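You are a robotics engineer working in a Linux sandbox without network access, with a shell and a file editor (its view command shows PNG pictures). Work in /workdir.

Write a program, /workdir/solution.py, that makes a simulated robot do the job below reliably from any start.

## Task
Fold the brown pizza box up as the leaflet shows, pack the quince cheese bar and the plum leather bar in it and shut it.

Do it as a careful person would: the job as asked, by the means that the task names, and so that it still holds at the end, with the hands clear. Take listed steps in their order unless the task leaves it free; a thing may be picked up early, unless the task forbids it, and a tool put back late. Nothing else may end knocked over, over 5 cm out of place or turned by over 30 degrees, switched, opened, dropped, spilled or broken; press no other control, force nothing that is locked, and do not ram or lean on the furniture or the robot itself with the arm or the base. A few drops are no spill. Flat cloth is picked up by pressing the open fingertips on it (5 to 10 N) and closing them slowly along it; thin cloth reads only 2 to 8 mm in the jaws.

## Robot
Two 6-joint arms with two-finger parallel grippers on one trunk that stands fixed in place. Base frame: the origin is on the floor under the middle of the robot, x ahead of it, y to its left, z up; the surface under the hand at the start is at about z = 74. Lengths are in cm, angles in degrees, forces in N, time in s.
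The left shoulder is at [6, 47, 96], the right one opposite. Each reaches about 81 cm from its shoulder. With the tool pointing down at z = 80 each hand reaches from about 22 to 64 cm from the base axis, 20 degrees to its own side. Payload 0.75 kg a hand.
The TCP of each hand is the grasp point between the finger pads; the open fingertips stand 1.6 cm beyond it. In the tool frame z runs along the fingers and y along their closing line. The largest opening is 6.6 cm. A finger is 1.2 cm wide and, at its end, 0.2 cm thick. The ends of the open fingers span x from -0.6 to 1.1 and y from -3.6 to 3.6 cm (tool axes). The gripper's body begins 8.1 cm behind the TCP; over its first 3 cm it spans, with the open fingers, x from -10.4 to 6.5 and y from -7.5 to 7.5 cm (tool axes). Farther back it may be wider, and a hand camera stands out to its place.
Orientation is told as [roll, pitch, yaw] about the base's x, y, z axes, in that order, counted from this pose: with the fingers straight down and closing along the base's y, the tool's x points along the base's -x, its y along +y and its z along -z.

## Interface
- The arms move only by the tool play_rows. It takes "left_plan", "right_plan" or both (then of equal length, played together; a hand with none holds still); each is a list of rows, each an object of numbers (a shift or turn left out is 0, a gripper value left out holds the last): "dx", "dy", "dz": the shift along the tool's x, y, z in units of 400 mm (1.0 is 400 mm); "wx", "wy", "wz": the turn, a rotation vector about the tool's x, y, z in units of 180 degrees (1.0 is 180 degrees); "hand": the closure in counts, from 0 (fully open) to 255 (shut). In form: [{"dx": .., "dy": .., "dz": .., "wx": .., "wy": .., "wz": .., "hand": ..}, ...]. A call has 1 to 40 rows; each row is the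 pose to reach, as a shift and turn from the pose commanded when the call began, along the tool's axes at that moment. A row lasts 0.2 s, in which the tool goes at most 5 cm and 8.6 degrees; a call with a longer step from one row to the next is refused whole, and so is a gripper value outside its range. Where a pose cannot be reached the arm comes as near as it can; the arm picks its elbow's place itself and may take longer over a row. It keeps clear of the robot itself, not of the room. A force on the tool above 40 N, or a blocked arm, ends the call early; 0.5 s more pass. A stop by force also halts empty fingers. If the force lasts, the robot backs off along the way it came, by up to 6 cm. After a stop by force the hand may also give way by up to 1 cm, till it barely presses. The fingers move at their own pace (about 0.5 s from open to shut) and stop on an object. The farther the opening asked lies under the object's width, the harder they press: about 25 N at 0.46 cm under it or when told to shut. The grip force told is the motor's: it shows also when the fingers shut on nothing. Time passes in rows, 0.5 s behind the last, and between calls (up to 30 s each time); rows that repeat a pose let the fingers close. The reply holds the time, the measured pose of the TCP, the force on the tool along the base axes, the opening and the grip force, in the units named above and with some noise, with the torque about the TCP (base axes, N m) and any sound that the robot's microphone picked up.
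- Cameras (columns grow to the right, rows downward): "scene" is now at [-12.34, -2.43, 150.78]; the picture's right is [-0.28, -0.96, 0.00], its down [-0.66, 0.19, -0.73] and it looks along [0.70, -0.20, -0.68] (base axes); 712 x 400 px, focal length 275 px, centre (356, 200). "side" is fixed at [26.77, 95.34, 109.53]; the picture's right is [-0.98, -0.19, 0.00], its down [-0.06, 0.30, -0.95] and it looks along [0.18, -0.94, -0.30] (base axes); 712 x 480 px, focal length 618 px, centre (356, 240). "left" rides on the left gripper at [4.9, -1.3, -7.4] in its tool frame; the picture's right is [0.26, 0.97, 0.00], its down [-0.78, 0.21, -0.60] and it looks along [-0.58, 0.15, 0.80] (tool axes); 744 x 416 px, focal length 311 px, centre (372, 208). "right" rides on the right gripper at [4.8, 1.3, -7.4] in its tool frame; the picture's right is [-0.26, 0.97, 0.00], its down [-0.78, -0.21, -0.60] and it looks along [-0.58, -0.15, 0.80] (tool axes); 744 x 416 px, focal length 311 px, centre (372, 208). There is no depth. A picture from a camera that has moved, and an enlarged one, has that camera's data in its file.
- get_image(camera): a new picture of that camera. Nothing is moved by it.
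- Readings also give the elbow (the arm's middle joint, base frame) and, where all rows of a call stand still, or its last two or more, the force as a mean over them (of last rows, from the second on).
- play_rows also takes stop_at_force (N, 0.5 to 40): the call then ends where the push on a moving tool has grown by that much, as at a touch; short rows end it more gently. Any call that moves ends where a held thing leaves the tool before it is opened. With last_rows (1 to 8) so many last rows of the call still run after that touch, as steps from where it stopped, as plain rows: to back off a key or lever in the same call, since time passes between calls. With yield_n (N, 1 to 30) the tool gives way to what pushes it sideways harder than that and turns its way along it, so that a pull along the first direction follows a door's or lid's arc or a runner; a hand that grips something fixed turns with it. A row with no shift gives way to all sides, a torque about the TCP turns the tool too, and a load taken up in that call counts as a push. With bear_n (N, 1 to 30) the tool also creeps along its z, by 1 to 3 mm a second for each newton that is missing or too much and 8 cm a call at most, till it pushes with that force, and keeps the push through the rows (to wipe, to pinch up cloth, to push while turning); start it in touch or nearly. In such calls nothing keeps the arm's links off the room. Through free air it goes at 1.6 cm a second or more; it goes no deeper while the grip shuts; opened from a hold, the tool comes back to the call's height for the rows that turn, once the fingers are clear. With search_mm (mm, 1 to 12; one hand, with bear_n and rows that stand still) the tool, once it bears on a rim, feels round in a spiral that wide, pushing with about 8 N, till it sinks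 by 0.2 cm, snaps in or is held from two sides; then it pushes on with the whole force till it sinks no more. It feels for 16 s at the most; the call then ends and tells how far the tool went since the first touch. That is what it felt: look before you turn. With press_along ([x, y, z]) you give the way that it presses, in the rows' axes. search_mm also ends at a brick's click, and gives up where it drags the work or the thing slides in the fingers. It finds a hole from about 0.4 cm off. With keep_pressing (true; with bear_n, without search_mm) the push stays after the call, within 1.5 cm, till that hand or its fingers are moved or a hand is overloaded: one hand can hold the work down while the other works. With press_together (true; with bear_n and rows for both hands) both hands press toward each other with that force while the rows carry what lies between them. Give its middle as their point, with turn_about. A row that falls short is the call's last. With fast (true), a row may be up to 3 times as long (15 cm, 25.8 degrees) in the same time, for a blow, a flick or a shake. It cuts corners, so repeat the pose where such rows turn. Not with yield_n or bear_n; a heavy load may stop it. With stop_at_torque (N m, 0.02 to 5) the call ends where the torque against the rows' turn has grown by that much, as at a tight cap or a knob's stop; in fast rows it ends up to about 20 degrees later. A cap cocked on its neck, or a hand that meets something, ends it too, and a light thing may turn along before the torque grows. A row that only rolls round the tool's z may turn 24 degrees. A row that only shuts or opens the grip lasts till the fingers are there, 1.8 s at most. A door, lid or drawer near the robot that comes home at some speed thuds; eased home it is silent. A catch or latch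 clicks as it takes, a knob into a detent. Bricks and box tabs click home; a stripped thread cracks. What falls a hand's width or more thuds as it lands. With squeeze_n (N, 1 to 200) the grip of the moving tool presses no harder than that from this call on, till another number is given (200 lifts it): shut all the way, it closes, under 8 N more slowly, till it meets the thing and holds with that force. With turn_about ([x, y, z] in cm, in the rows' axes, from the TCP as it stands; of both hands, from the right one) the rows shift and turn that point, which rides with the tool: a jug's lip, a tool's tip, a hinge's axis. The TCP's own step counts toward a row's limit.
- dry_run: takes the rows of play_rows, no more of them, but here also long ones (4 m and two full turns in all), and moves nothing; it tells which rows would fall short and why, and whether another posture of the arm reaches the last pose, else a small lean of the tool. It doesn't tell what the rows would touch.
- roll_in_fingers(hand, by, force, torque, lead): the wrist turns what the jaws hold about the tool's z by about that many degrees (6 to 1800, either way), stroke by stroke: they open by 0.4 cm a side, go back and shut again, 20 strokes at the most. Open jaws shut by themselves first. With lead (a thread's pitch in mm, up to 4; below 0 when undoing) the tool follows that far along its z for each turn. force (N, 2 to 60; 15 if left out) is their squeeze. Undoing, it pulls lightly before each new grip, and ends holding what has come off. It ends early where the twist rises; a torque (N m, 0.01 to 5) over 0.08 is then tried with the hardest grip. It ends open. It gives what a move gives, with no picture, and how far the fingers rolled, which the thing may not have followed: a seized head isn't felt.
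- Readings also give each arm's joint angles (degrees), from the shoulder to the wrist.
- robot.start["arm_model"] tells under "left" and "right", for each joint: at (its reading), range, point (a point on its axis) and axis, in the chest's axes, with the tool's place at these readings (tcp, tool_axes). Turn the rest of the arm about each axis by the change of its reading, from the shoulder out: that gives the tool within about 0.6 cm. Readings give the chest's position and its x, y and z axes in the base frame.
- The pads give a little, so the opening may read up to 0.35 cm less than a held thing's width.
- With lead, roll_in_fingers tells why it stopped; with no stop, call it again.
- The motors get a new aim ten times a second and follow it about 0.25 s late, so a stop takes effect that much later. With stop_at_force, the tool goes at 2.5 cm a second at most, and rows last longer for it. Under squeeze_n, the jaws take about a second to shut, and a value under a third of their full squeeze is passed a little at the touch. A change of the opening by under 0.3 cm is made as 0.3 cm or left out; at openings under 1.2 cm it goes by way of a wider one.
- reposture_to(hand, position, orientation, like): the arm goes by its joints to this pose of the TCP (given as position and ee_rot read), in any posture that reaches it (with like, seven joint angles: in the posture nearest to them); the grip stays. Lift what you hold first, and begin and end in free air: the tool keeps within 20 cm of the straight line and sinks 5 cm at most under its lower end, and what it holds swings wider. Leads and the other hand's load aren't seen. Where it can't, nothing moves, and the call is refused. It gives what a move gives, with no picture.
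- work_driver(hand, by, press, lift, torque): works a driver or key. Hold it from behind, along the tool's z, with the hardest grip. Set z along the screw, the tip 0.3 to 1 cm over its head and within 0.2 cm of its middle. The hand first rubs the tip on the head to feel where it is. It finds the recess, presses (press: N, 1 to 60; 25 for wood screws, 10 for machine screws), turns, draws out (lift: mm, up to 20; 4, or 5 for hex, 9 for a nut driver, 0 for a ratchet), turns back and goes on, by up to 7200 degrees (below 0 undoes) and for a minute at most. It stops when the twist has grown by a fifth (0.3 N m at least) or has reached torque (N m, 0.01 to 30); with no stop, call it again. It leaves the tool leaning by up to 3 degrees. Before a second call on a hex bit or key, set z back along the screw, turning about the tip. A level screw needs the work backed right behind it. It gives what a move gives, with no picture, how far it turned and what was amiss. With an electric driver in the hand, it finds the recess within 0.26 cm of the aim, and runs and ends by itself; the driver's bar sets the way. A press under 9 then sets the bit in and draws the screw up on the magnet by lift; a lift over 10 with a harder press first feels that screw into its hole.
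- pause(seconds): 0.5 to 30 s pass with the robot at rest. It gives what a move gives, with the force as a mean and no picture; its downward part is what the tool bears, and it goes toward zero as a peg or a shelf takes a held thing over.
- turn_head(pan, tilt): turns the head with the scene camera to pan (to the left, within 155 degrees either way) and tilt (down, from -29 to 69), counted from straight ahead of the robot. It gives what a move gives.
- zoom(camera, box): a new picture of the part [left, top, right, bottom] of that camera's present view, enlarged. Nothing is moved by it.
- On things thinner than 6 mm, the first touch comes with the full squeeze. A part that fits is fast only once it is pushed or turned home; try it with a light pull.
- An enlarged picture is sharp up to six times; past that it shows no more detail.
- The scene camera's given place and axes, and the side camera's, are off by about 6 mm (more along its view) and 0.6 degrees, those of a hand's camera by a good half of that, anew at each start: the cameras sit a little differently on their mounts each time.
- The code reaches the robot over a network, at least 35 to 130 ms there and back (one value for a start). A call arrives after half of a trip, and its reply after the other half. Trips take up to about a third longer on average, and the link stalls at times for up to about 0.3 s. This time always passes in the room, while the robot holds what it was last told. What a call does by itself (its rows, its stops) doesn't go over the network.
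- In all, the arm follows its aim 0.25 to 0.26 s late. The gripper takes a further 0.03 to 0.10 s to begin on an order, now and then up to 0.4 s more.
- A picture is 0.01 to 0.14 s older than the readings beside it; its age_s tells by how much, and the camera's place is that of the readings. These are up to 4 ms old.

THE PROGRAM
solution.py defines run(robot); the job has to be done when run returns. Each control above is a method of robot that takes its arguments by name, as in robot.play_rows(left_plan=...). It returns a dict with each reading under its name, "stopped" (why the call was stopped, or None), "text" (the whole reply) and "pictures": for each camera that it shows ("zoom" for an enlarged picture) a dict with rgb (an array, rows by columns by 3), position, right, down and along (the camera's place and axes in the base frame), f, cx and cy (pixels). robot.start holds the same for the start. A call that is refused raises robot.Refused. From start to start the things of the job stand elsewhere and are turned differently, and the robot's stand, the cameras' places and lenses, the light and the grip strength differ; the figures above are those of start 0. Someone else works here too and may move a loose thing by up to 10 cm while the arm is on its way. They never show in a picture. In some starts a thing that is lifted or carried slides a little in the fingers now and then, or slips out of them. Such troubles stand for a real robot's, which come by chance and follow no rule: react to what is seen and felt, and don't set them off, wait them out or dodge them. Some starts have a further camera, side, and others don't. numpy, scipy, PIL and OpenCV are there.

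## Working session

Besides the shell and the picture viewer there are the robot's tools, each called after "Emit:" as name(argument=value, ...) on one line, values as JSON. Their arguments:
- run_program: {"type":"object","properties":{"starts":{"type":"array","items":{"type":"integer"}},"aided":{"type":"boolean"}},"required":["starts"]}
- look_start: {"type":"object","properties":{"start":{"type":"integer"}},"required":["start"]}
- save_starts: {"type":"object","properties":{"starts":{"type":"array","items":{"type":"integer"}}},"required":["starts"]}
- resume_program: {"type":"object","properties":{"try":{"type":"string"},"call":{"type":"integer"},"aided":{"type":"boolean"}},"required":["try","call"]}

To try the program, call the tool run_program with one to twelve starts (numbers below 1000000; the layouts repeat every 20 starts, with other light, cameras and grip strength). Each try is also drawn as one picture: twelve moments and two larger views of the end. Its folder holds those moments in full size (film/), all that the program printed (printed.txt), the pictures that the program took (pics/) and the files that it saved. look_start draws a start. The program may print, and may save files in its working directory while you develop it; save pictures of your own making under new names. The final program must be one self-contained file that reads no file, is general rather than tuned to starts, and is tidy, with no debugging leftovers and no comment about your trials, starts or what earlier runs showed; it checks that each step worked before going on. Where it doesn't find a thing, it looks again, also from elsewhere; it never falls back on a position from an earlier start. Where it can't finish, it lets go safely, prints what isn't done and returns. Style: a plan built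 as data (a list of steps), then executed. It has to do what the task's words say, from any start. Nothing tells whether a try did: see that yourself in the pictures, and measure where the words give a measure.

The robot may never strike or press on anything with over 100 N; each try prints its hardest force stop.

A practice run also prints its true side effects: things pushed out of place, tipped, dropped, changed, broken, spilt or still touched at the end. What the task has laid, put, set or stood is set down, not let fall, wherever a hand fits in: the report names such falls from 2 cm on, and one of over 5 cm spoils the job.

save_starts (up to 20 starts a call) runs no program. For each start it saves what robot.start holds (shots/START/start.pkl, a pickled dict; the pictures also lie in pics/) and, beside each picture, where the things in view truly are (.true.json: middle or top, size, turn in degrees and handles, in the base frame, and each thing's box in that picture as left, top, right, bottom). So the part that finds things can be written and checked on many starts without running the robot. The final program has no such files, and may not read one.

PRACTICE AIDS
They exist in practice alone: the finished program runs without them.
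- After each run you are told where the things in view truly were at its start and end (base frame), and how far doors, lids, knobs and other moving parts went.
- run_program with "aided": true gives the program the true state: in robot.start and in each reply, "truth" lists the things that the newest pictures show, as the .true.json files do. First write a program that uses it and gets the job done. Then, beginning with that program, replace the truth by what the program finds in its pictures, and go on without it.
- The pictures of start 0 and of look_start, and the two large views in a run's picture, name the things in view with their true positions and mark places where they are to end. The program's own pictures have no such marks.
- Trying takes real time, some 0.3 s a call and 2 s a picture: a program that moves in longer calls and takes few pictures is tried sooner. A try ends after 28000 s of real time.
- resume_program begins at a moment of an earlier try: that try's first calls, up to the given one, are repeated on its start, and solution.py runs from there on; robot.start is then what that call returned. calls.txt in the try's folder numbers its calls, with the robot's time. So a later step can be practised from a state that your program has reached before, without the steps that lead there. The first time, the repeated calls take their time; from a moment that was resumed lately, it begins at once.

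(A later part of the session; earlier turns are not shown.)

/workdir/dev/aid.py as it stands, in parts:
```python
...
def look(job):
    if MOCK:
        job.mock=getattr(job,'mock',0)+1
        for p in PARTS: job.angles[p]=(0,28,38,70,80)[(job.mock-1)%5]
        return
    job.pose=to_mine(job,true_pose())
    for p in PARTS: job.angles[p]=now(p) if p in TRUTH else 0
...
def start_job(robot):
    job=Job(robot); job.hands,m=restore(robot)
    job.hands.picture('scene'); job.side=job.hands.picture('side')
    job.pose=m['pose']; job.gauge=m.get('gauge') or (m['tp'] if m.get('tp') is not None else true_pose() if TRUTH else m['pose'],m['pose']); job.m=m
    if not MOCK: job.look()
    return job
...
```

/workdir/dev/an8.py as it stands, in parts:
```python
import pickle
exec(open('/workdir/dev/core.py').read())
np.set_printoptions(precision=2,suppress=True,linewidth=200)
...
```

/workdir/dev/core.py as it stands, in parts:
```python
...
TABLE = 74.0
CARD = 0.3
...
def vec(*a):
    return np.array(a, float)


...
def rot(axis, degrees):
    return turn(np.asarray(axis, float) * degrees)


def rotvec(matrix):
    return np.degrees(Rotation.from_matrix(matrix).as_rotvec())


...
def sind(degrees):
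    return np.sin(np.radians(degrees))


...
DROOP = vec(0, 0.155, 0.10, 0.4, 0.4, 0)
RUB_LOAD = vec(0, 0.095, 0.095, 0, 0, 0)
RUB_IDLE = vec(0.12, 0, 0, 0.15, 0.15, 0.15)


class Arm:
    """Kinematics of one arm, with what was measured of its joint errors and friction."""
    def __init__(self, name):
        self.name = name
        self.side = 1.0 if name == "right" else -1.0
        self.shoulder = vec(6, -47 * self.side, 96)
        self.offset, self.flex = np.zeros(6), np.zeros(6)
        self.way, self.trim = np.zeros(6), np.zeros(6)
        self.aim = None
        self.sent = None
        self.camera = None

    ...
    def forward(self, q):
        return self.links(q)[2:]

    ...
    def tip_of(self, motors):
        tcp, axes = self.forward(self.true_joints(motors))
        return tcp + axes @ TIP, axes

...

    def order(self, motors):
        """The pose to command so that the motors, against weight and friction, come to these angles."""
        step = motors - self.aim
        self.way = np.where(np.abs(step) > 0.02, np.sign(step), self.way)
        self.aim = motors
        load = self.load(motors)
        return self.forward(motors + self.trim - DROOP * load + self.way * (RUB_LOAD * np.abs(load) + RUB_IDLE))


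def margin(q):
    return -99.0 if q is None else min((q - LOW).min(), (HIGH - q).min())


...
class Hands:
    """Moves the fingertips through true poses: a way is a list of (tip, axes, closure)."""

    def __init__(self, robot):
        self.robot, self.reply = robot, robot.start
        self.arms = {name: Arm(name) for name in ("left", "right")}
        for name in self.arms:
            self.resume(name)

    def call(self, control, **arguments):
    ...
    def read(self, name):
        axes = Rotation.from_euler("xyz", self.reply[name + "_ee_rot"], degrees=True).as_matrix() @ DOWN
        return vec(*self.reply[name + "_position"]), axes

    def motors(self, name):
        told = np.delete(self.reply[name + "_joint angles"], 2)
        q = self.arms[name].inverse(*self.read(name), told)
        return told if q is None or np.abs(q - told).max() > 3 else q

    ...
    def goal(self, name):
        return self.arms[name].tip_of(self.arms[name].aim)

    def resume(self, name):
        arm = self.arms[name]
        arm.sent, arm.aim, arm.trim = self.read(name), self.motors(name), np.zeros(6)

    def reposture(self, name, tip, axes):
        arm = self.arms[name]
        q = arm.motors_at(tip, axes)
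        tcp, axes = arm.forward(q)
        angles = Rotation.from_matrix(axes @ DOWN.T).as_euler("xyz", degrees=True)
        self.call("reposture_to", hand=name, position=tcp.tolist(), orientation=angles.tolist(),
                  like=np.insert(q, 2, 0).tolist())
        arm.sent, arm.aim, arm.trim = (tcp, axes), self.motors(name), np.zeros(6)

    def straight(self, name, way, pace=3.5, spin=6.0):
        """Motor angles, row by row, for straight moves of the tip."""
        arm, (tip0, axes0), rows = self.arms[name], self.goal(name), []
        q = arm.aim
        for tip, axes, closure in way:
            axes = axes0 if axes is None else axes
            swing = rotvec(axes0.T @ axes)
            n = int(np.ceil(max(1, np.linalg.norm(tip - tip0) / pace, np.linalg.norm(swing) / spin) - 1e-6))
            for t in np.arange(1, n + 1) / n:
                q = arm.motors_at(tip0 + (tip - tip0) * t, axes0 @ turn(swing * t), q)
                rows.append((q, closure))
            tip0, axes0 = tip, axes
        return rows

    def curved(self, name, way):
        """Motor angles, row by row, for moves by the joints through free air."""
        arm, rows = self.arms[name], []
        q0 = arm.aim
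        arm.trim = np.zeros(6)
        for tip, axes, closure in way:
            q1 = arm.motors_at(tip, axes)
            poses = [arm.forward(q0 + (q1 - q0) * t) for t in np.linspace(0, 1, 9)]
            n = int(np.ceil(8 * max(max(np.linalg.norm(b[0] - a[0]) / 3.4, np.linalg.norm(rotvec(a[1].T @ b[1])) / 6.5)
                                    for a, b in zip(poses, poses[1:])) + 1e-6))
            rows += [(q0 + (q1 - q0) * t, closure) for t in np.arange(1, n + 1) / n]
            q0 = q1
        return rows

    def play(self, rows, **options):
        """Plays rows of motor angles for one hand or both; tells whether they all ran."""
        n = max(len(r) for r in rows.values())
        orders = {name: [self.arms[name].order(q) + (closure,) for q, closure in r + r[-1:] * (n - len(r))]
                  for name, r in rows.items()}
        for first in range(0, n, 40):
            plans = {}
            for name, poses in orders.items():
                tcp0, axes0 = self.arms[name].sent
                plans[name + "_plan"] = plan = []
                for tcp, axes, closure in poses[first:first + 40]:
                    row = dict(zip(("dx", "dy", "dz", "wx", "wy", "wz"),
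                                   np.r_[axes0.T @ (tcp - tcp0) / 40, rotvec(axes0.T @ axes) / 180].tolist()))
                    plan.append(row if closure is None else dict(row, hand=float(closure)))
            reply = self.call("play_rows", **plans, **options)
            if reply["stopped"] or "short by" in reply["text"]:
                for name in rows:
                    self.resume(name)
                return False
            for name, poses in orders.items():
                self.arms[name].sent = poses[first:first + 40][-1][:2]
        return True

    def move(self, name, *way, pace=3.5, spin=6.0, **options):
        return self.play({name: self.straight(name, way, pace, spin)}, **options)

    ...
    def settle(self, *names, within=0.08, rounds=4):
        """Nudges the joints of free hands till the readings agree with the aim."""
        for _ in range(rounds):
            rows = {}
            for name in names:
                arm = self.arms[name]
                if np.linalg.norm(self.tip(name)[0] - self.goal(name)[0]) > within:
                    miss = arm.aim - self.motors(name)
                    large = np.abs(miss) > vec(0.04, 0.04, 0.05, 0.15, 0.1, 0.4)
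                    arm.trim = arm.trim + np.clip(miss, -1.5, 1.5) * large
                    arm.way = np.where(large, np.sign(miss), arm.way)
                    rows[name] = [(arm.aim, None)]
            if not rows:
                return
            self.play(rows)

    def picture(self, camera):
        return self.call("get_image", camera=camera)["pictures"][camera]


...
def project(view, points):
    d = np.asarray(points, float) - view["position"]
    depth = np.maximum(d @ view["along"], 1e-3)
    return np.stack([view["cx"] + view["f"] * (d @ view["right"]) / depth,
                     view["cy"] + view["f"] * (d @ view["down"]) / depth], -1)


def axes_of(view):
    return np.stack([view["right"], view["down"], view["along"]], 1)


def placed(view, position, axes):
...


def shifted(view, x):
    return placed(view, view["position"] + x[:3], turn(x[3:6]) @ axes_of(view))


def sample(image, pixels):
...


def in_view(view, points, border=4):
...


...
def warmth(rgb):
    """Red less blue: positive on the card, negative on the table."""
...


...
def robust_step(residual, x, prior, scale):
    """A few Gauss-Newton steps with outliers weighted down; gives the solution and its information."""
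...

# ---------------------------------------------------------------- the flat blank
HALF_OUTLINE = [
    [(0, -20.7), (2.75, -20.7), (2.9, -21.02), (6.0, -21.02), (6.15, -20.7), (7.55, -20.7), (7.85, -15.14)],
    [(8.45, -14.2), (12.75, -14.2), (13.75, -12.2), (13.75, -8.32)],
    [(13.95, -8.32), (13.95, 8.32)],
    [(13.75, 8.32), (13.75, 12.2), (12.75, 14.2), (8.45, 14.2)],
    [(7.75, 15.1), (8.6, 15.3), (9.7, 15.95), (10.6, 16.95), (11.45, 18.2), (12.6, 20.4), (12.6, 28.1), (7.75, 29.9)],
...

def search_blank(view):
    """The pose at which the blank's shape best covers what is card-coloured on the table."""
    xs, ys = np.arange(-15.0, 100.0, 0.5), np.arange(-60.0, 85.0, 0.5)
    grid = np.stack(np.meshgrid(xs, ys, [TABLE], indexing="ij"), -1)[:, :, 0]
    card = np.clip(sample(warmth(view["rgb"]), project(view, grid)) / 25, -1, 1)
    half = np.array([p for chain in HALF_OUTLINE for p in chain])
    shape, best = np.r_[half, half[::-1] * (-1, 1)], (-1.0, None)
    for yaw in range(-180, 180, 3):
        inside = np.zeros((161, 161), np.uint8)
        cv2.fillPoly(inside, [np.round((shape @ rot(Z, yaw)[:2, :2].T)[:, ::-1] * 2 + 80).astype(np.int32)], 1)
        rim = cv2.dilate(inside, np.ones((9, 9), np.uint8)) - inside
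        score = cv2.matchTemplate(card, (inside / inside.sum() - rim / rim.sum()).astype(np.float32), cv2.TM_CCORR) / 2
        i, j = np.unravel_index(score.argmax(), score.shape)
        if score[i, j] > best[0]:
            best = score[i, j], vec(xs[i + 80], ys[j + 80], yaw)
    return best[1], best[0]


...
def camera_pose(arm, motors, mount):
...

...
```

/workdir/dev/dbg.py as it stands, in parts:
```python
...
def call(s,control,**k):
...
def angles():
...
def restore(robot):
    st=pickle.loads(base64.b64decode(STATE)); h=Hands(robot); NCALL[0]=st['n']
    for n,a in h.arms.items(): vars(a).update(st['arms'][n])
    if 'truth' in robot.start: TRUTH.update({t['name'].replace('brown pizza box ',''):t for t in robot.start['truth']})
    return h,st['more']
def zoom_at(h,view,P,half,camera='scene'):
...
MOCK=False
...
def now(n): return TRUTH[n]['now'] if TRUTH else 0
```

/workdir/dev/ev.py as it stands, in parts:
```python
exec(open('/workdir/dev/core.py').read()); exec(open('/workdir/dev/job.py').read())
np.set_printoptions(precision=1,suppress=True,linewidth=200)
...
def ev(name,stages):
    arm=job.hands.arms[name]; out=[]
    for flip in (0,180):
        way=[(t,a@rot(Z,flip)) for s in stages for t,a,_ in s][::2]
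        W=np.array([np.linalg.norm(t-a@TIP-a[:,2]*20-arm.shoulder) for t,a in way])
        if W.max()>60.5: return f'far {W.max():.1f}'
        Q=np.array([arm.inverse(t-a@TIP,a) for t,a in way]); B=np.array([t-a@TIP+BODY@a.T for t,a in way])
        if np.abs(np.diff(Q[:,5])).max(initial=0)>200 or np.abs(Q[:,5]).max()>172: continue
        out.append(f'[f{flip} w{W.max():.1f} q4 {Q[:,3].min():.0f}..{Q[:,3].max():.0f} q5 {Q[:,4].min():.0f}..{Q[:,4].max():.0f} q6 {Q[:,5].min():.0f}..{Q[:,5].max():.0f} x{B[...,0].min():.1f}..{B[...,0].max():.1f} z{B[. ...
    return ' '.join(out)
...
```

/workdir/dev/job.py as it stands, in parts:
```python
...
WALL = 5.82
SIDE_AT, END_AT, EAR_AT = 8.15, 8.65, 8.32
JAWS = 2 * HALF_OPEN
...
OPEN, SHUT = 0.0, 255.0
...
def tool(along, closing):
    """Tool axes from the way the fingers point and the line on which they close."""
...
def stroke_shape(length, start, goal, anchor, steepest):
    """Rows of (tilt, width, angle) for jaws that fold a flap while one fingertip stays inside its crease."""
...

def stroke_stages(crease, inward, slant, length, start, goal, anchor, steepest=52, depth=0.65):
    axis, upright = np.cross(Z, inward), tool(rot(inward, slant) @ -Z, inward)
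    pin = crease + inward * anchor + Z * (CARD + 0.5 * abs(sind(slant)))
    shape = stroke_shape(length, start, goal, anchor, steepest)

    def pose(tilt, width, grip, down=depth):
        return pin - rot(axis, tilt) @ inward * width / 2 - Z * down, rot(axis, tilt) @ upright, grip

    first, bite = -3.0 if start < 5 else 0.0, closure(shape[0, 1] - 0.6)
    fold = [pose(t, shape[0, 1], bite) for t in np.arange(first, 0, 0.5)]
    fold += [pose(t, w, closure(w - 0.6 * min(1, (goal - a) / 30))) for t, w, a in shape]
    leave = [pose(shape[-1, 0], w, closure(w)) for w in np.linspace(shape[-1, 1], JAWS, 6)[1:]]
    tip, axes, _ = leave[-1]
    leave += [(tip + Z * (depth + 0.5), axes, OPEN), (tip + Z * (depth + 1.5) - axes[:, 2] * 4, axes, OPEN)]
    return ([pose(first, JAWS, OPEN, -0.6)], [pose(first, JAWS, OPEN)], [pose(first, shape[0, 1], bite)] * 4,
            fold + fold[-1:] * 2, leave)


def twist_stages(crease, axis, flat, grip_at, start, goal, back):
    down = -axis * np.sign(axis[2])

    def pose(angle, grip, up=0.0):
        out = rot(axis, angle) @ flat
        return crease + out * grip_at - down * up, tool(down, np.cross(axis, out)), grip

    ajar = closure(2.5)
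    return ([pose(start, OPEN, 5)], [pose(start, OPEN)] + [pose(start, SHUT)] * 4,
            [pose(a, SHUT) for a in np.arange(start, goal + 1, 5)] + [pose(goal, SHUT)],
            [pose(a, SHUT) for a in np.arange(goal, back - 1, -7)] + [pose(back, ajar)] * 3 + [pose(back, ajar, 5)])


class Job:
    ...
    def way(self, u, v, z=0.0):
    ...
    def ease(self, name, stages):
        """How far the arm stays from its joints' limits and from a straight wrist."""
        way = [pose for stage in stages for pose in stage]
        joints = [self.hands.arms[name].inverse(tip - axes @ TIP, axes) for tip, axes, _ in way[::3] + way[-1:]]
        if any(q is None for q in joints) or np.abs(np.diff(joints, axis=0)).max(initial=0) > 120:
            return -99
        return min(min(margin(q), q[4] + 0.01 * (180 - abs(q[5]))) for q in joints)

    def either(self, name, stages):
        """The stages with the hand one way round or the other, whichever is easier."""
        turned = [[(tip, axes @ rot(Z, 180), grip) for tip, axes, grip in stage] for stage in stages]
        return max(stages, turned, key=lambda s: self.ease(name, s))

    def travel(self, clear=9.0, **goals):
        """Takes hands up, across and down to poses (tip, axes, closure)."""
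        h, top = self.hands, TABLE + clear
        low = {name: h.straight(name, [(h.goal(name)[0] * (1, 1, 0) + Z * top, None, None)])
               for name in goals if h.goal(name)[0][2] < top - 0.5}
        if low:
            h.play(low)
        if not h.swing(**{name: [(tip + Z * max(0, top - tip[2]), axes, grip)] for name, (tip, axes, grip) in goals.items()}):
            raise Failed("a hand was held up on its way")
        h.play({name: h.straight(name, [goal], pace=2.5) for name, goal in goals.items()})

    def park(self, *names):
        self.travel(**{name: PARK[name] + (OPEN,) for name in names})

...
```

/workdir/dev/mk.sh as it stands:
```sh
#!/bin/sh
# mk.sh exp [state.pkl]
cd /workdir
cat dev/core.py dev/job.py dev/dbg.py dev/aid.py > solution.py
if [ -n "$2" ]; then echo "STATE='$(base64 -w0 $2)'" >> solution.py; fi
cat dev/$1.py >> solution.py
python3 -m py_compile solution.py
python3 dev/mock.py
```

```bash
cd /workdir
python3 - <<'E'
s=open('dev/core.py').read()
# ---- force feed-forward
s=s.replace('''RUB_IDLE = vec(0.12, 0, 0, 0.15, 0.15, 0.15)
''','''RUB_IDLE = vec(0.12, 0, 0, 0.15, 0.15, 0.15)
STIFFNESS = vec(0.75, 4.6, 4.0, 0.18, 0.65, 0.18)
FREE = np.zeros(6)
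''')
s=s.replace('''        self.aim = None
        self.sent = None
''','''        self.aim, self.push, self.drive, self.sent = None, FREE, None, None
''')
a=s.index("    def order(self"); b=s.index("def margin")
s=s[:a]+'''    def give(self, q, push):
        """How far the soft joints must be sent beyond their place for the tip to bear a force and a torque."""
        if not push.any():
            return FREE
        tip, axes = self.tip_of(q)
        moved = [self.tip_of(q + e) for e in np.eye(6) * 0.1]
        work = [push[:3] @ (t - tip) / 100 + push[3:] @ np.radians(rotvec(a @ axes.T)) for t, a in moved]
        return np.array(work) / np.radians(0.1) / STIFFNESS

    def order(self, motors, push):
        """The pose to command so that the motors, against weight and friction, come to these angles."""
        drive = motors + self.give(motors, push)
        self.way = np.where(np.abs(drive - self.drive) > 0.02, np.sign(drive - self.drive), self.way)
        self.aim, self.push, self.drive = motors, push, drive
        load = self.load(motors)
        return self.forward(drive + self.trim - DROOP * load + self.way * (RUB_LOAD * np.abs(load) + RUB_IDLE))

    def restart(self, sent, motors):
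        self.sent, self.aim, self.drive, self.push, self.trim = sent, motors, motors, FREE, np.zeros(6)


'''+s[b:]
s=s.replace('''        arm = self.arms[name]
        arm.sent, arm.aim, arm.trim = self.read(name), self.motors(name), np.zeros(6)
''','''        self.arms[name].restart(self.read(name), self.motors(name))
''').replace("arm.sent, arm.aim, arm.trim = (tcp, axes), self.motors(name), np.zeros(6)","arm.restart((tcp, axes), self.motors(name))")
s=s.replace('''        q = arm.aim
        for tip, axes, closure in way:
            axes = axes0 if axes is None else axes
''','''        q, push0 = arm.aim, arm.push
        for tip, axes, closure, *push in way:
            axes, push = axes0 if axes is None else axes, push[0] if push else FREE
''').replace('''np.linalg.norm(swing) / spin) - 1e-6))''','''np.linalg.norm(swing) / spin,
                                np.linalg.norm((push - push0)[:3]) / 4) - 1e-6))''').replace('''                rows.append((q, closure))
            tip0, axes0 = tip, axes
''','''                rows.append((q, closure, push0 + (push - push0) * t))
            tip0, axes0, push0 = tip, axes, push
''').replace("rows += [(q0 + (q1 - q0) * t, closure) for","rows += [(q0 + (q1 - q0) * t, closure, FREE) for")
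s=s.replace("self.arms[name].order(q) + (closure,) for q, closure in","self.arms[name].order(q, push) + (closure,) for q, closure, push in").replace("rows[name] = [(arm.aim, None)]","rows[name] = [(arm.aim, None, arm.push)]")
s=s.replace('a way is a list of (tip, axes, closure)."""','a way is a list of (tip, axes, closure), with a push if they bear on something."""')
s=s.replace('''        return self.call("get_image", camera=camera)["pictures"][camera]
''','''        view = self.call("get_image", camera=camera)["pictures"][camera]
        arm = self.arms.get(camera)
        return placed(view, *camera_pose(arm, self.motors(camera), arm.camera)) if arm and arm.camera else view
''')
# ---- articulated model
a=s.index("# ---------------------------------------------------------------- the flat blank"); b=s.index("def search_blank")
s=s[:a]+'''# ---------------------------------------------------------------- the box
def mirrored(half):
    return half + [(-u, v) for u, v in half[::-1]]


def panels():
    """Each panel's parent, a point and the direction of its crease, and its outline when it lies flat."""
    table = {"base": (None, (0, 0), X, mirrored([(8.15, -8.65), (8.15, 8.65)])),
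             "front wall": ("base", (0, -8.65), -X, mirrored([(8.15, -14.47), (8.15, -8.65)])),
             "wall top": ("front wall", (0, -14.47), -X, mirrored([(7.85, -15.14), (7.85, -14.47)])),
             "inner wall": ("wall top", (0, -15.14), -X, mirrored([(7.55, -20.7), (7.85, -15.14)])),
             "back wall": ("base", (0, 8.65), X, mirrored([(8.15, 8.65), (8.15, 14.48)])),
             "lid": ("back wall", (0, 14.48), X, mirrored([(7.7, 14.48), (7.7, 30.65)])),
             "lid flap": ("lid", (0, 30.65), X, mirrored([(7.2, 30.65), (6.0, 35.65)]))}
    for s, side in ((1, "right "), (-1, "left ")):
        def flipped(corners, end=1):
            return [(s * u, end * v) for u, v in corners[::s * end]]

        table[side + "side"] = ("base", (s * 8.15, 0), -s * Y, flipped([(8.15, -8.32), (13.95, -8.32), (13.95, 8.32), (8.15, 8.32)]))
        for end, ear in ((-1, "front ear"), (1, "back ear")):
            table[side + ear] = (side + "side", (0, end * 8.32), end * X,
                                 flipped([(8.45, 8.32), (13.75, 8.32), (13.75, 12.2), (12.75, 14.2), (8.45, 14.2)], end))
        table[side + "lid wing"] = ("lid", (s * 7.7, 0), -s * Y, flipped(
            [(7.7, 15.1), (8.6, 15.3), (9.7, 15.95), (10.6, 16.95), (11.45, 18.2), (12.6, 20.4), (12.6, 28.1), (7.7, 29.9)]))
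        table[side + "tab"] = ("inner wall", (0, 0), X, flipped([(2.9, -21.02), (6.0, -21.02), (6.15, -20.7), (2.75, -20.7)]))
    return {name: (parent, vec(*at, CARD / 2), axis, np.array(corners, float)) for name, (parent, at, axis, corners) in table.items()}


PANELS = panels()


def rims():
    """Points along every panel's edges, on both faces: panel, place, direction and outward normal."""
    rows = []
    for k, (_, _, _, corners) in enumerate(PANELS.values()):
        for a, b in zip(corners, np.roll(corners, -1, 0)):
            length = np.linalg.norm(b - a)
            t = (b - a) / length
            for s in np.linspace(0.3, length - 0.3, int(length * 2)) if length > 1 else ():
                rows += [(k, *(a + t * s), z, *t, 0, t[1], -t[0], 0) for z in (0.02, CARD - 0.02)]
    rows = np.array(rows)
    return rows[:, 0].astype(int), rows[:, 1:4], rows[:, 4:7], rows[:, 7:]


RIM_PANEL, RIM_POINT, RIM_ALONG, RIM_OUT = rims()


def frame(pose):
    """Origin and axes of the box for a pose (x, y, yaw)."""
    return vec(pose[0], pose[1], TABLE), rot(Z, pose[2])


def placements(pose, angles):
    """For each panel, the shift and turn that take it from the flat blank to where it is."""
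    out = {None: frame(pose)}
    for name, (parent, at, axis, _) in PANELS.items():
        origin, axes = out[parent]
        turned = axes @ rot(axis, angles[name]) if angles.get(name) else axes
        out[name] = origin + (axes - turned) @ at, turned
    return np.array([out[name][0] for name in PANELS]), np.array([out[name][1] for name in PANELS])


def rim_points(placement, chosen):
    origins, axes = (part[RIM_PANEL[chosen]] for part in placement)
    return origins + np.einsum("nij,nj->ni", axes, RIM_POINT[chosen])


def depth_of_card(view, placement, pixels):
    """How far along its view the camera meets the box at these pixels; infinite where it doesn't."""
    rays = np.c_[(pixels - (view["cx"], view["cy"])) / view["f"], np.ones(len(pixels))] @ axes_of(view).T
    depth = np.full(len(pixels), np.inf)
    for origin, axes, (_, _, _, corners) in zip(*placement, PANELS.values()):
        edges = np.roll(corners, -1, 0) - corners
        normals = np.r_[np.c_[edges[:, 1], -edges[:, 0], 0 * edges[:, 0]], [Z, -Z]]
        room = np.r_[(normals[:-2, :2] * corners).sum(1), CARD, 0] - normals @ axes.T @ (view["position"] - origin)
        rate = rays @ axes @ normals.T + 1e-12
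        enter, leave = np.where(rate < 0, room / rate, 0).max(1), np.where(rate > 0, room / rate, np.inf).min(1)
        depth = np.where(enter < leave, np.minimum(depth, enter), depth)
    return depth


def silhouette(view, placement):
    """The rim points that border on what lies behind the box, with their pixels and outward normals."""
    points = rim_points(placement, slice(None))
    chosen = np.flatnonzero(in_view(view, points))
    points = points[chosen]
    q = project(view, points)
    t = project(view, points + 0.05 * np.einsum("nij,nj->ni", placement[1][RIM_PANEL[chosen]], RIM_ALONG[chosen])) - q
    n = np.c_[t[:, 1], -t[:, 0]] / (np.linalg.norm(t, axis=1)[:, None] + 1e-9)
    step = n * (view["f"] / ((points - view["position"]) @ view["along"]))[:, None]
    bare = [np.isinf(depth_of_card(view, placement, q + step * far)) for far in (0.05, 0.5, -0.05, -0.5)]
    sign = (bare[0] & bare[1]) * 1.0 - (bare[2] & bare[3])
    return chosen[sign != 0], q[sign != 0], (n * sign[:, None])[sign != 0]


def fit_outline(view, pose, angles, camera_prior, pose_prior, reaches, loose=()):
    """Fits the camera's error, the box's pose and the angles of loose panels to the card's outline in a picture."""
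    warm, x = warmth(view["rgb"]), np.zeros(9 + len(loose))
    prior = np.r_[camera_prior, pose_prior, [8.0] * len(loose)]

    def box(y):
        return placements(pose + y[6:9], dict(angles, **{name: angles.get(name, 0) + a for name, a in zip(loose, y[9:])}))

    for reach in reaches:
        chosen, q, n = silhouette(shifted(view, x), box(x))
        if len(chosen) < 10:
            return x, np.diag(prior ** -2.0), 0
        s = np.arange(-reach - 5, reach + 6)
        line = sample(warm, q[:, None] + n[:, None] * s[None, :, None])
        k = np.arange(5, len(s) - 6)
        edge = (line[:, k] > 0) & (line[:, k + 1] <= 0) & (line[:, k - 5] > 12) & (line[:, k + 5] < -10)
        d = np.where(edge, s[k] + line[:, k] / np.maximum(line[:, k] - line[:, k + 1], 1e-3), 1e3)
        d = d[np.arange(len(d)), np.abs(d).argmin(1)]
        found = d < 900
        chosen, n, target = chosen[found], n[found], (q + n * d[:, None])[found]

        def residual(y):
            return ((project(shifted(view, y), rim_points(box(y), chosen)) - target) * n).sum(1)

        x, info = robust_step(residual, x, prior, max(reach / 5, 0.6))
    return x, info, int((np.abs(residual(x)) < 1.5).sum())


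'''+s[b:]
s=s.replace('''    half = np.array([p for chain in HALF_OUTLINE for p in chain])
    shape, best = np.r_[half, half[::-1] * (-1, 1)], (-1.0, None)
''','''    best = (-1.0, None)
''').replace('''        cv2.fillPoly(inside, [np.round((shape @ rot(Z, yaw)[:2, :2].T)[:, ::-1] * 2 + 80).astype(np.int32)], 1)
''','''        for *_, corners in PANELS.values():
            cv2.fillPoly(inside, [np.round((corners @ rot(Z, yaw)[:2, :2].T)[:, ::-1] * 2 + 80).astype(np.int32)], 1)
''')
open('dev/core.py','w').write(s)
d=open('dev/dbg.py').read()
d=d.replace("vars(a).update(st['arms'][n])","vars(a).update({'drive':st['arms'][n]['aim'],**st['arms'][n]})")
open('dev/dbg.py','w').write(d)
E
cat > dev/draw.py <<'E'
import json,time,glob,pickle,sys
exec(open('/workdir/dev/core.py').read())
np.set_printoptions(precision=2,suppress=True,linewidth=200)
def load(f):
    v={k:(np.array(x) if isinstance(x,list) else x) for k,x in json.load(open(f[:-4]+'.json')).items()}
    v['rgb']=cv2.imread(f)[...,::-1].copy(); return v
def draw(view,pose,angles,scale=1):
    im=cv2.resize(view['rgb'],None,fx=scale,fy=scale); ch,q,n=silhouette(view,placements(pose,angles))
    for a,b in zip(q*scale,n): cv2.line(im,tuple(a.astype(int)),tuple((a+b*4).astype(int)),(255,0,0),1)
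    return im[...,::-1]
E
ls runs/011_start0/pics | head -8; cat runs/011_start0/pics/005_zoom.json; head -c 1500 runs/011_start0/printed.txt | head -3; tail -8 runs/011_start0/printed.txt
```

```text
000_left.json
000_left.png
000_right.json
000_right.png
000_scene.json
000_scene.png
000_side.json
000_side.png
blank [ 42.4   10.16 -10.2 ] 0.93267816 305 [-0.04 -0.01  0.16 -0.06 -0.54  0.02  0.9   0.16 -1.2 ] true [ 42.17  10.37 -10.27]
[6] cal l:e -0.17,-0.10,0.13 F -8,4,2 o6.6 |  @42.2,10.4,74.1 -10 t0
    116 0.48,0.09,0.27,-0.95,2.17,-0.02 0.13,0.09,0.08,0.15,0.27,0.19
[41] cal r:e 0.25,0.23,0.17 F -0,0,1 o6.6 |  @42.2,10.4,74.1 -10 t0
    169 -0.03,0.14,-0.66,3.16,0.74,-3.47 0.07,0.05,0.06,0.11,0.16,0.11
mount 0.06,-0.12,0.67,0.02,0.10,0.21
pose [42.01 10.87 -9.39] [ 42.17  10.37 -10.28] rms [0.12 0.13 0.09 0.19 0.25 0.16]
-1.5,-0.3,0.2,2.3,1.9,-2.3 0.00,-0.01,0.03,-0.23,-0.01,-0.00
-0.2,-0.3,-0.3,3.0,-1.6,0.9 0.00,0.01,-0.00,0.02,0.29,0.00
scene [-0.29 -0.02  0.19 -0.09 -0.53  0.8   0.    0.   -0.  ] 305
== checkpoint cal at call 43 t=78.6cat: runs/011_start0/pics/005_zoom.json: No such file or directory
```

```bash
cd /workdir; python3 - <<'E'
s=open('dev/job.py').read()
a=s.index("def stroke_stages"); b=s.index("def twist_stages")
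s=s[:a]+'''def bearing(force, lever=np.zeros(3)):
    """The push of a fingertip that bears down, at a lever from the middle of the jaws."""
    return np.r_[-Z * force, np.cross(lever, -Z * force) / 100]


def stroke_stages(crease, inward, slant, length, start, goal, anchor, steepest=52, force=8.0, first=-2.3):
    axis, upright = np.cross(Z, inward), tool(rot(inward, slant) @ -Z, inward)
    pin = crease + inward * anchor + Z * (CARD + 0.5 * abs(sind(slant)))
    shape = stroke_shape(length, start, goal, anchor, steepest)

    def pose(tilt, width, grip, up=0.0):
        lever = rot(axis, tilt) @ inward * width / 2
        return pin - lever + Z * up, rot(axis, tilt) @ upright, grip, bearing(0 if up else force, lever)

    first, bite = first if start < 5 else 0.0, closure(shape[0, 1] - 0.6)
    fold = [pose(t, shape[0, 1], bite) for t in np.arange(first, 0, 0.5)]
    fold += [pose(t, w, closure(w - 0.6 * min(1, (goal - a) / 30))) for t, w, a in shape]
    leave = [pose(shape[-1, 0], w, closure(w)) for w in np.linspace(shape[-1, 1], JAWS, 6)[1:]]
    leave += [pose(shape[-1, 0], JAWS, OPEN, 0.6), pose(shape[-1, 0] - 10, JAWS, OPEN, 7.0)]
    return ([pose(first, JAWS, OPEN, 0.7)], [pose(first, JAWS, OPEN, 0.3), pose(first, JAWS, OPEN, 0.05), pose(first, JAWS, OPEN)],
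            [pose(first, shape[0, 1], bite)] * 4, fold + fold[-1:] * 2, leave)


'''+s[b:]
s=s.replace("for tip, axes, _ in way[::3]","for tip, axes, *_ in way[::3]").replace("[(tip, axes @ rot(Z, 180), grip) for tip, axes, grip in stage]","[(tip, axes @ rot(Z, 180), *rest) for tip, axes, *rest in stage]")
s=s.replace("for name, (tip, axes, grip) in goals.items()}):","for name, (tip, axes, grip, *_) in goals.items()}):")
s=s.replace('''    def park(self''','''    def sight(self, name):
        """Finds the box anew in a hand's picture, as that hand has it."""
        view = self.hands.picture(name)
        x, _, count = fit_outline(view, self.pose, self.angles, [0.02, 0.02, 0.1, 0.15, 0.15, 0.05], (0.6, 0.6, 1.0), (25, 12, 6, 4))
        self.pose = self.pose + x[6:9]
        return x, count

    def park(self''')
open('dev/job.py','w').write(s)
e=open('dev/ev.py').read().replace("for t,a,_ in s","for t,a,*_ in s"); open('dev/ev.py','w').write(e)
E
cat > dev/y2.py <<'E'
def run(robot):
    job=start_job(robot); h=job.hands
    for name,part,where in (('left','right side',lambda:(job.at(SIDE_AT,6.5),job.way(-1,0),6,WALL)),('right','wall top',lambda:(job.at(0,-14.8),job.way(0,1),0,5.9))):
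        first=True
        for N,sq in((5,25),(10,25),(8,8)):
          for tilt in(-3.5,-2.3,-1.1):
            res=[]
            for off in(-.3,0,.3):
                def make():
                    c,i,sl,L=where(); return job.either(name,stroke_stages(c+i*off,i,sl,L,0,150,(JAWS-L)/2,12,N,tilt))
                job.look(); job.angles={}; p0=job.pose
                if first: job.travel(**{name:make()[0][0]})
                else: h.move(name,make()[0][0])
                first=False
                x,n=job.sight(name) if not MOCK else (np.zeros(9),0)
                above,press,bite,fold,leave=make()
                h.move(name,*above); h.settle(name); e=h.tip(name)[0]-h.goal(name)[0]
                h.move(name,*press,pace=.3); e2=h.tip(name)[0]-h.goal(name)[0]
                h.move(name,*bite,squeeze_n=sq); o=h.reply[name+'_opening']
                h.move(name,*fold,squeeze_n=8); o2=h.reply[name+'_opening']; a=now(part)+(now('inner wall') if part=='wall top' else 0)
                h.move(name,leave[4],leave[5],*above)
                i=where()[1]
                res.append(f'{a:3.0f} o{o:.2f}/{o2:.2f} s{(x[6:8]@i[:2]):.2f} e{e@i:.2f}/{e2@i:.2f},{e2[2]:.2f}')
            print(name[0],N,sq,tilt,' | '.join(res))
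        job.park(name)
    print(angles())
E
sh dev/mk.sh y2 runs/025_start0/state_s1.pkl; grep -n "111.7" runs/025_start0/calls.txt
```

```text
mock ok
65:65 111.7 s play_rows
```

Emit:
resume_program(try="025_start0", call=65, aided=true)

```text
start 0: the program ran to its end; ended at 787 s after 501 calls; force stops 0; side effects: none; picture: runs/027_start0/film.png
truly, at the start (base frame, cm): brown pizza box middle [42.2, 10.4, 74.1], turned -10.0 degrees; quince cheese bar middle [37.3, -24.0, 74.8], turned -64.0 degrees; brown pizza box inside top [42.2, 10.5, 74.3], turned -10.0 degrees; plum leather bar middle [63.2, -18.3, 74.8], turned -99.0 degrees; brown pizza box left front ear middle [29.3, 1.3, 74.1], turned to -0.0 degrees (shut 90.0, open 0.0); brown pizza box left side middle [31.3, 12.3, 74.1], turned to -0.0 degrees (shut 90.0, open 0.0); brown pizza box inner wall middle [39.0, -7.4, 74.1], turned to -0.0 degrees (shut 90.0, open 0.0); brown pizza box front wall middle [40.1, -1.0, 74.1], turned to -0.0 degrees (shut 90.0, open 0.0); brown pizza box wall top middle [39.5, -4.2, 74.1], turned to -0.0 degrees (shut 90.0, open 0.0); brown pizza box left back ear middle [33.3, 23.4, 74.1], turned to 0.0 degrees (shut 90.0, open 0.0); brown pizza box back wall middle [44.2, 21.8, 74.1], turned to -0.0 degrees (shut 90.0, open 0.0); brown pizza box right front ear middle [51.0, -2.7, 74.1], turned to -0.0 degrees (shut 90.0, open 0.0); brown pizza box right side middle [53.1, 8.4, 74.1], turned to -0.0 degrees (shut 90.0, open 0.0); brown pizza box left lid wing middle [36.5, 34.8, 74.1], turned to 0.0 degrees (shut 90.0, open 0.0); brown pizza box right back ear middle [55.0, 19.5, 74.1], turned to 0.0 degrees (shut 90.0, open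 0.0)
truly, at the end (base frame, cm): brown pizza box middle [31.9, 8.8, 74.2], turned 4.0 degrees; quince cheese bar middle [50.8, -29.0, 74.8], turned -91.0 degrees; brown pizza box inside top [31.9, 9.0, 74.3], turned 4.0 degrees; plum leather bar middle [63.2, -18.3, 74.8], turned -99.0 degrees; brown pizza box lid flap middle [29.7, 41.9, 74.2], turned to 0.1 degrees (shut 90.0, open 0.0); brown pizza box lid middle [30.4, 31.4, 74.1], turned to -0.0 degrees (shut 90.0, open 0.0); brown pizza box right lid wing middle [40.3, 32.4, 74.2], turned to 0.0 degrees (shut 90.0, open 0.0); brown pizza box left lid wing middle [20.4, 31.1, 74.2], turned to 0.0 degrees (shut 90.0, open 0.0); brown pizza box back wall middle [31.1, 20.4, 74.1], turned to 0.0 degrees (shut 90.0, open 0.0); brown pizza box right back ear middle [42.2, 20.8, 74.2], turned to 0.6 degrees (shut 90.0, open 0.0); brown pizza box left back ear middle [20.1, 19.3, 74.2], turned to 0.0 degrees (shut 90.0, open 0.0); brown pizza box inner wall middle [33.1, -9.2, 74.2], turned to 0.3 degrees (shut 90.0, open 0.0); brown pizza box right side middle [42.9, 9.5, 74.2], turned to 0.9 degrees (shut 90.0, open 0.0); brown pizza box left side middle [20.8, 8.1, 74.2], turned to 0.0 degrees (shut 90.0, open 0.0); brown pizza box wall top middle [32.9, -6.0, 74.2], turned to 0.2 degrees (shut 90.0, open 0.0); brown pizza box front wall middle [32.7, -2.7, 74.2], turned to -0.0 degrees (shut 90.0, open 0.0)
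truly, parts that move: brown pizza box left front ear turns from 90 (shut) to 0 (open) degrees: -0 at the start, -0 to -0 on the way, 0 at the end; brown pizza box left side turns from 90 (shut) to 0 (open) degrees: -0 at the start, -0 to -0 on the way, 0 at the end; brown pizza box inner wall turns from 90 (shut) to 0 (open) degrees: -0 at the start, -0.2 to 9.7 on the way, 0.3 at the end; brown pizza box front wall turns from 90 (shut) to 0 (open) degrees: -0 at the start, -0.1 to -0 on the way, -0 at the end; brown pizza box wall top turns from 90 (shut) to 0 (open) degrees: -0 at the start, -0.2 to 7.6 on the way, 0.2 at the end; brown pizza box left back ear turns from 90 (shut) to 0 (open) degrees: 0 at the start, 0 to 0 on the way, 0 at the end; brown pizza box back wall turns from 90 (shut) to 0 (open) degrees: -0 at the start, -0 to -0 on the way, 0 at the end; brown pizza box right front ear turns from 90 (shut) to 0 (open) degrees: -0 at the start, -0 to -0 on the way, 0 at the end
l 5 25 -3.5   0 o5.62/5.63 s-0.00 e-0.03/-0.11,0.11 |   0 o5.63/5.62 s-0.01 e0.06/-0.02,0.13 |   0 o5.69/5.63 s0.05 e0.23/-0.08,0.36
l 5 25 -2.3   0 o5.68/5.66 s0.09 e-0.03/-0.18,0.06 |   1 o5.76/5.63 s0.09 e0.20/0.27,0.01 |   1 o5.79/5.67 s0.08 e-0.04/-0.24,0.04
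l 5 25 -1.1   0 o5.67/5.66 s0.12 e-0.20/-0.38,0.04 |   0 o5.76/5.66 s0.15 e-0.10/-0.10,0.06 |   0 o5.72/5.67 s0.13 e-0.03/-0.11,0.03
l 10 25 -3.5   0 o5.79/5.63 s0.18 e0.04/-0.02,0.07 |   0 o5.79/5.66 s0.21 e-0.05/-0.37,0.09 |   0 o5.85/5.58 s0.17 e-0.01/-0.01,0.08
l 10 25 -2.3   0 o5.88/5.68 s0.22 e-0.01/-0.01,0.06 |   1 o5.88/5.66 s0.21 e-0.07/-0.14,0.04 |   0 o5.93/5.58 s0.22 e-0.04/0.02,0.05
l 10 25 -1.1   0 o5.86/5.66 s0.24 e0.02/0.04,0.05 |   0 o5.68/5.62 s0.23 e-0.04/-0.32,0.09 |   0 o5.76/5.63 s0.28 e0.05/0.07,0.06
l 8 8 -3.5   0 o5.82/5.51 s0.25 e0.02/-0.12,0.07 |   0 o5.79/5.62 s0.27 e-0.04/-0.12,0.07 |   0 o5.86/5.66 s0.27 e-0.03/-0.02,0.06
l 8 8 -2.3   0 o5.72/5.56 s0.28 e-0.02/-0.04,0.05 |   1 o5.84/5.50 s0.28 e-0.01/-0.03,0.04 |   1 o6.03/5.56 s0.32 e0.03/-0.00,0.01
l 8 8 -1.1   1 o5.73/5.62 s0.33 e-0.09/-0.08,0.03 |   1 o5.85/5.68 s0.36 e-0.04/-0.06,0.05 |   1 o5.97/5.63 s0.36 e0.07/0.03,0.01
r 5 25 -3.5   0 o5.66/5.66 s-0.01 e0.07/-0.05,0.13 |   0 o5.85/5.66 s0.05 e0.02/-0.00,0.13 |   0 o5.69/5.62 s0.11 e0.03/0.10,0.15
r 5 25 -2.3  13 o5.81/5.79 s0.17 e0.04/-0.02,0.05 |  13 o5.95/5.93 s0.18 e-0.05/-0.10,0.01 |  14 o6.03/5.97 s0.20 e-0.02/-0.19,0.02
r 5 25 -1.1   1 o5.79/5.66 s0.27 e-0.05/-0.05,0.04 |  13 o5.86/5.84 s0.22 e0.04/-0.08,0.04 |   0 o6.04/5.62 s0.24 e0.04/-0.02,0.02
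r 10 25 -3.5   0 o5.66/5.59 s0.30 e0.06/-0.07,0.11 |   0 o5.82/5.56 s0.30 e-0.07/-0.14,0.12 |  14 o6.04/5.95 s0.35 e0.02/0.05,0.08
r 10 25 -2.3  13 o6.01/5.98 s0.44 e0.04/0.13,0.01 |  13 o6.08/6.04 s0.43 e-0.03/-0.11,0.00 |  15 o6.20/6.17 s0.41 e-0.06/-0.12,0.01
r 10 25 -1.1   1 o5.82/5.63 s0.40 e0.20/-0.05,0.05 |  13 o5.99/5.95 s0.38 e0.05/-0.10,0.02 |   1 o6.14/5.76 s0.41 e0.04/-0.10,0.06
r 8 8 -3.5   0 o5.82/5.59 s0.40 e0.07/0.08,0.12 |  14 o5.76/5.72 s0.44 e-0.02/-0.11,0.11 |   0 o5.75/5.56 s0.46 e0.04/0.11,0.40
r 8 8 -2.3  13 o5.88/5.85 s0.55 e0.01/-0.01,0.00 |  13 o6.11/6.06 s0.55 e0.03/-0.08,0.03 |  15 o6.38/6.32 s0.51 e0.05/-0.10,0.02
r 8 8 -1.1   0 o5.85/5.54 s0.52 e-0.01/-0.05,0.03 |  12 o6.03/5.98 s0.50 e0.05/-0.07,0.02 |  13 o6.50/6.45 s0.53 e0.03/-0.00,0.00
| RS=1 @31.9,8.8,74.2 4 t0
```

```bash
cd /workdir; cat > dev/y2.py <<'E'
def run(robot):
    job=start_job(robot); h=job.hands; name='left'; part='right side'
    for k,(N,sq,tilt,off,sl) in enumerate(((8,8,-2.3,.2,6),(14,8,-2.3,.2,6),(14,15,-2.3,.2,6),(8,4,-2.3,.2,6),(10,8,-2.3,.2,15))):
        def make(): return job.either(name,stroke_stages(job.at(SIDE_AT-off,6.5),job.way(-1,0),sl,WALL,0,150,(JAWS-WALL)/2,12,N,tilt))
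        job.look(); job.angles={}
        job.travel(**{name:make()[0][0]})
        x,n=job.sight(name) if not MOCK else (np.zeros(9),0)
        above,press,bite,fold,leave=make()
        h.move(name,*above); h.settle(name)
        h.move(name,*press,pace=.3); h.move(name,*bite,squeeze_n=sq); s=''
        def st():
            tip,R=h.tip(name); i=job.way(-1,0); c=R[:,1]*np.sign(R[:,1]@i); w=h.reply[name+'_opening']; I=tip+c*w/2-job.at(SIDE_AT,6.5)
            return f"[{now(part):.1f} t{-np.degrees(np.arcsin(c[2])):.1f} o{w:.2f} I{I@i:.2f},{I[2]:.2f} f{h.reply[name+'_finger_force']:.0f}]"
        s=st()
        if k==0: zoom_at(h,job.side,job.at(11,6.5,1),6,'side')
        for j in range(0,12,2):
            h.move(name,*fold[j:j+2]); s+=st()
            if k==0 and j in(2,4): zoom_at(h,job.side,job.at(11,6.5,1),6,'side')
        print(N,sq,sl,s)
        h.move(name,leave[4],leave[5],*above)
E
sh dev/mk.sh y2 runs/025_start0/state_s1.pkl
```

```text
mock ok
```

Emit:
resume_program(try="025_start0", call=65, aided=true)

```text
start 0: the program ran to its end; ended at 210 s after 90 calls; force stops 0; side effects: none; picture: runs/028_start0/film.png
truly, at the start (base frame, cm): brown pizza box middle [42.2, 10.4, 74.1], turned -10.0 degrees; quince cheese bar middle [37.3, -24.0, 74.8], turned -64.0 degrees; brown pizza box inside top [42.2, 10.5, 74.3], turned -10.0 degrees; plum leather bar middle [63.2, -18.3, 74.8], turned -99.0 degrees; brown pizza box left front ear middle [29.3, 1.3, 74.1], turned to -0.0 degrees (shut 90.0, open 0.0); brown pizza box left side middle [31.3, 12.3, 74.1], turned to -0.0 degrees (shut 90.0, open 0.0); brown pizza box inner wall middle [39.0, -7.4, 74.1], turned to -0.0 degrees (shut 90.0, open 0.0); brown pizza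 box front wall middle [40.1, -1.0, 74.1], turned to -0.0 degrees (shut 90.0, open 0.0); brown pizza box wall top middle [39.5, -4.2, 74.1], turned to -0.0 degrees (shut 90.0, open 0.0); brown pizza box left back ear middle [33.3, 23.4, 74.1], turned to 0.0 degrees (shut 90.0, open 0.0); brown pizza box back wall middle [44.2, 21.8, 74.1], turned to -0.0 degrees (shut 90.0, open 0.0); brown pizza box right front ear middle [51.0, -2.7, 74.1], turned to -0.0 degrees (shut 90.0, open 0.0); brown pizza box right side middle [53.1, 8.4, 74.1], turned to -0.0 degrees (shut 90.0, open 0.0); brown pizza box left lid wing middle [36.5, 34.8, 74.1], turned to 0.0 degrees (shut 90.0, open 0.0); brown pizza box right back ear middle [55.0, 19.5, 74.1], turned to 0.0 degrees (shut 90.0, open 0.0)
truly, at the end (base frame, cm): brown pizza box middle [35.9, 3.7, 74.2], turned -1.0 degrees; quince cheese bar middle [50.8, -29.0, 74.8], turned -91.0 degrees; brown pizza box inside top [35.9, 3.8, 74.3], turned -1.0 degrees; plum leather bar middle [63.2, -18.3, 74.8], turned -99.0 degrees; brown pizza box right back ear middle [47.1, 14.8, 74.2], turned to 0.0 degrees (shut 90.0, open 0.0); brown pizza box right side middle [47.0, 3.6, 74.2], turned to 0.0 degrees (shut 90.0, open 0.0); brown pizza box back wall middle [36.0, 15.3, 74.1], turned to -0.0 degrees (shut 90.0, open 0.0); brown pizza box right lid wing middle [46.1, 26.6, 74.2], turned to 0.0 degrees (shut 90.0, open 0.0); brown pizza box right front ear middle [46.9, -7.7, 74.2], turned to 0.0 degrees (shut 90.0, open 0.0); brown pizza box lid middle [36.1, 26.3, 74.1], turned to 0.0 degrees (shut 90.0, open 0.0); brown pizza box front wall middle [35.8, -7.9, 74.2], turned to 0.0 degrees (shut 90.0, open 0.0); brown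 pizza box left back ear middle [25.0, 15.0, 74.2], turned to 0.0 degrees (shut 90.0, open 0.0); brown pizza box left side middle [24.8, 3.8, 74.2], turned to 0.0 degrees (shut 90.0, open 0.0); brown pizza box wall top middle [35.8, -11.1, 74.2], turned to 0.1 degrees (shut 90.0, open 0.0); pizza box leaflet middle [73.8, 13.7, 87.3], turned -93.0 degrees; brown pizza box left lid wing middle [26.2, 26.7, 74.2], turned to 0.0 degrees (shut 90.0, open 0.0)
truly, parts that move: brown pizza box left front ear turns from 90 (shut) to 0 (open) degrees: -0 at the start, -0 to -0 on the way, 0 at the end; brown pizza box left side turns from 90 (shut) to 0 (open) degrees: -0 at the start, -0 to -0 on the way, 0 at the end; brown pizza box inner wall turns from 90 (shut) to 0 (open) degrees: -0 at the start, -0 to -0 on the way, -0 at the end; brown pizza box front wall turns from 90 (shut) to 0 (open) degrees: -0 at the start, -0 to -0 on the way, 0 at the end; brown pizza box wall top turns from 90 (shut) to 0 (open) degrees: -0 at the start, -0 to 0.1 on the way, 0.1 at the end; brown pizza box left back ear turns from 90 (shut) to 0 (open) degrees: 0 at the start, 0 to 0 on the way, 0 at the end; brown pizza box back wall turns from 90 (shut) to 0 (open) degrees: -0 at the start, -0 to -0 on the way, -0 at the end; brown pizza box right front ear turns from 90 (shut) to 0 (open) degrees: -0 at the start, -0 to -0 on the way, 0 at the end
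8 8 6 [1.2 t-0.9 o6.07 I0.27,0.41 f6][1.3 t-0.5 o5.82 I0.09,0.38 f4][2.2 t0.3 o5.82 I0.10,0.37 f4][2.9 t1.0 o5.82 I0.10,0.37 f3][3.9 t1.9 o5.82 I0.14,0.38 f4][7.1 t5.0 o5.81 I0.15,0.40 f4][0.0 t8.6 o5.66 I0.21,0.36 f0]
14 8 6 [0.0 t-0.7 o6.04 I0.30,0.37 f7][0.0 t-0.2 o6.02 I0.30,0.37 f6][0.0 t0.6 o5.64 I0.13,0.38 f1][0.0 t1.3 o5.62 I0.13,0.37 f0][0.0 t2.1 o5.59 I0.12,0.38 f0][0.0 t5.6 o5.56 I0.16,0.37 f0][0.0 t9.3 o5.55 I0.19,0.38 f0]
14 15 6 [0.1 t-0.5 o5.88 I0.09,0.36 f5][-0.0 t0.3 o5.79 I0.08,0.38 f2][0.0 t0.7 o5.68 I0.09,0.38 f0][0.0 t1.3 o5.67 I0.09,0.38 f0][0.0 t2.7 o5.66 I0.09,0.36 f0][0.0 t5.8 o5.62 I0.10,0.38 f0][0.0 t9.3 o5.60 I0.12,0.39 f0]
8 4 6 [0.3 t-0.9 o6.14 I0.36,0.39 f5][0.9 t-0.3 o6.12 I0.34,0.39 f4][1.5 t0.3 o6.10 I0.30,0.37 f4][2.3 t1.2 o6.07 I0.35,0.36 f4][3.1 t1.9 o6.07 I0.36,0.39 f3][0.8 t5.4 o5.53 I0.27,0.41 f1][0.8 t8.8 o5.49 I0.27,0.42 f0]
10 8 15 [1.4 t-0.5 o6.16 I0.52,0.48 f6][1.5 t-0.3 o6.06 I0.42,0.47 f6][2.5 t0.7 o6.04 I0.42,0.46 f6][3.4 t1.5 o6.04 I0.44,0.47 f6][4.6 t2.7 o5.86 I0.28,0.48 f6][7.8 t6.0 o5.84 I0.30,0.47 f6][10.8 t9.1 o5.81 I0.34,0.49 f4]
```

```bash
cd /workdir; cat > dev/y2.py <<'E'
def run(robot):
    job=start_job(robot); h=job.hands; name='left'; part='right side'; job.side=None
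    for sl in(6,15):
      for N in(10,17):
        for tilt in(-3,-4.2,-5.4):
          res=[]
          for sq in(6,10,15):
            def make():
                st=job.either(name,stroke_stages(job.at(SIDE_AT-.15,6.5),job.way(-1,0),sl,WALL,0,150,(JAWS-WALL)/2,12,N,tilt))
                return [[(t,a,closure(4.8) if k in(2,3) else g,p) for t,a,g,p in s] for k,s in enumerate(st)]
            job.look(); job.angles={}
            if h.goal(name)[0][2]>76: job.travel(**{name:make()[0][0]})
            else: h.move(name,make()[0][0])
            x,n=job.sight(name) if not MOCK else (np.zeros(9),0)
            above,press,bite,fold,leave=make()
            def T():
                R=h.tip(name)[1]; c=R[:,1]*np.sign(R[:,1]@job.way(-1,0)); return -np.degrees(np.arcsin(c[2]))
            h.move(name,*above); h.settle(name); t0=T()
            h.move(name,*press,pace=.3); t1=T()
            h.move(name,*bite,squeeze_n=sq); t2=T(); o=h.reply[name+'_opening']
            h.move(name,*fold)
            res.append(f"{now(part):2.0f}({now(part)-T():4.1f}) t{t0:.1f},{t1:.1f},{t2:.1f} o{o:.2f}/{h.reply[name+'_opening']:.2f}")
            # put the blank back by the amount it crept
            h.move(name,leave[4],leave[5],*above)
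          print(sl,N,tilt,' | '.join(res))
    print(angles())
E
sh dev/mk.sh y2 runs/025_start0/state_s1.pkl
```

```text
mock ok
```

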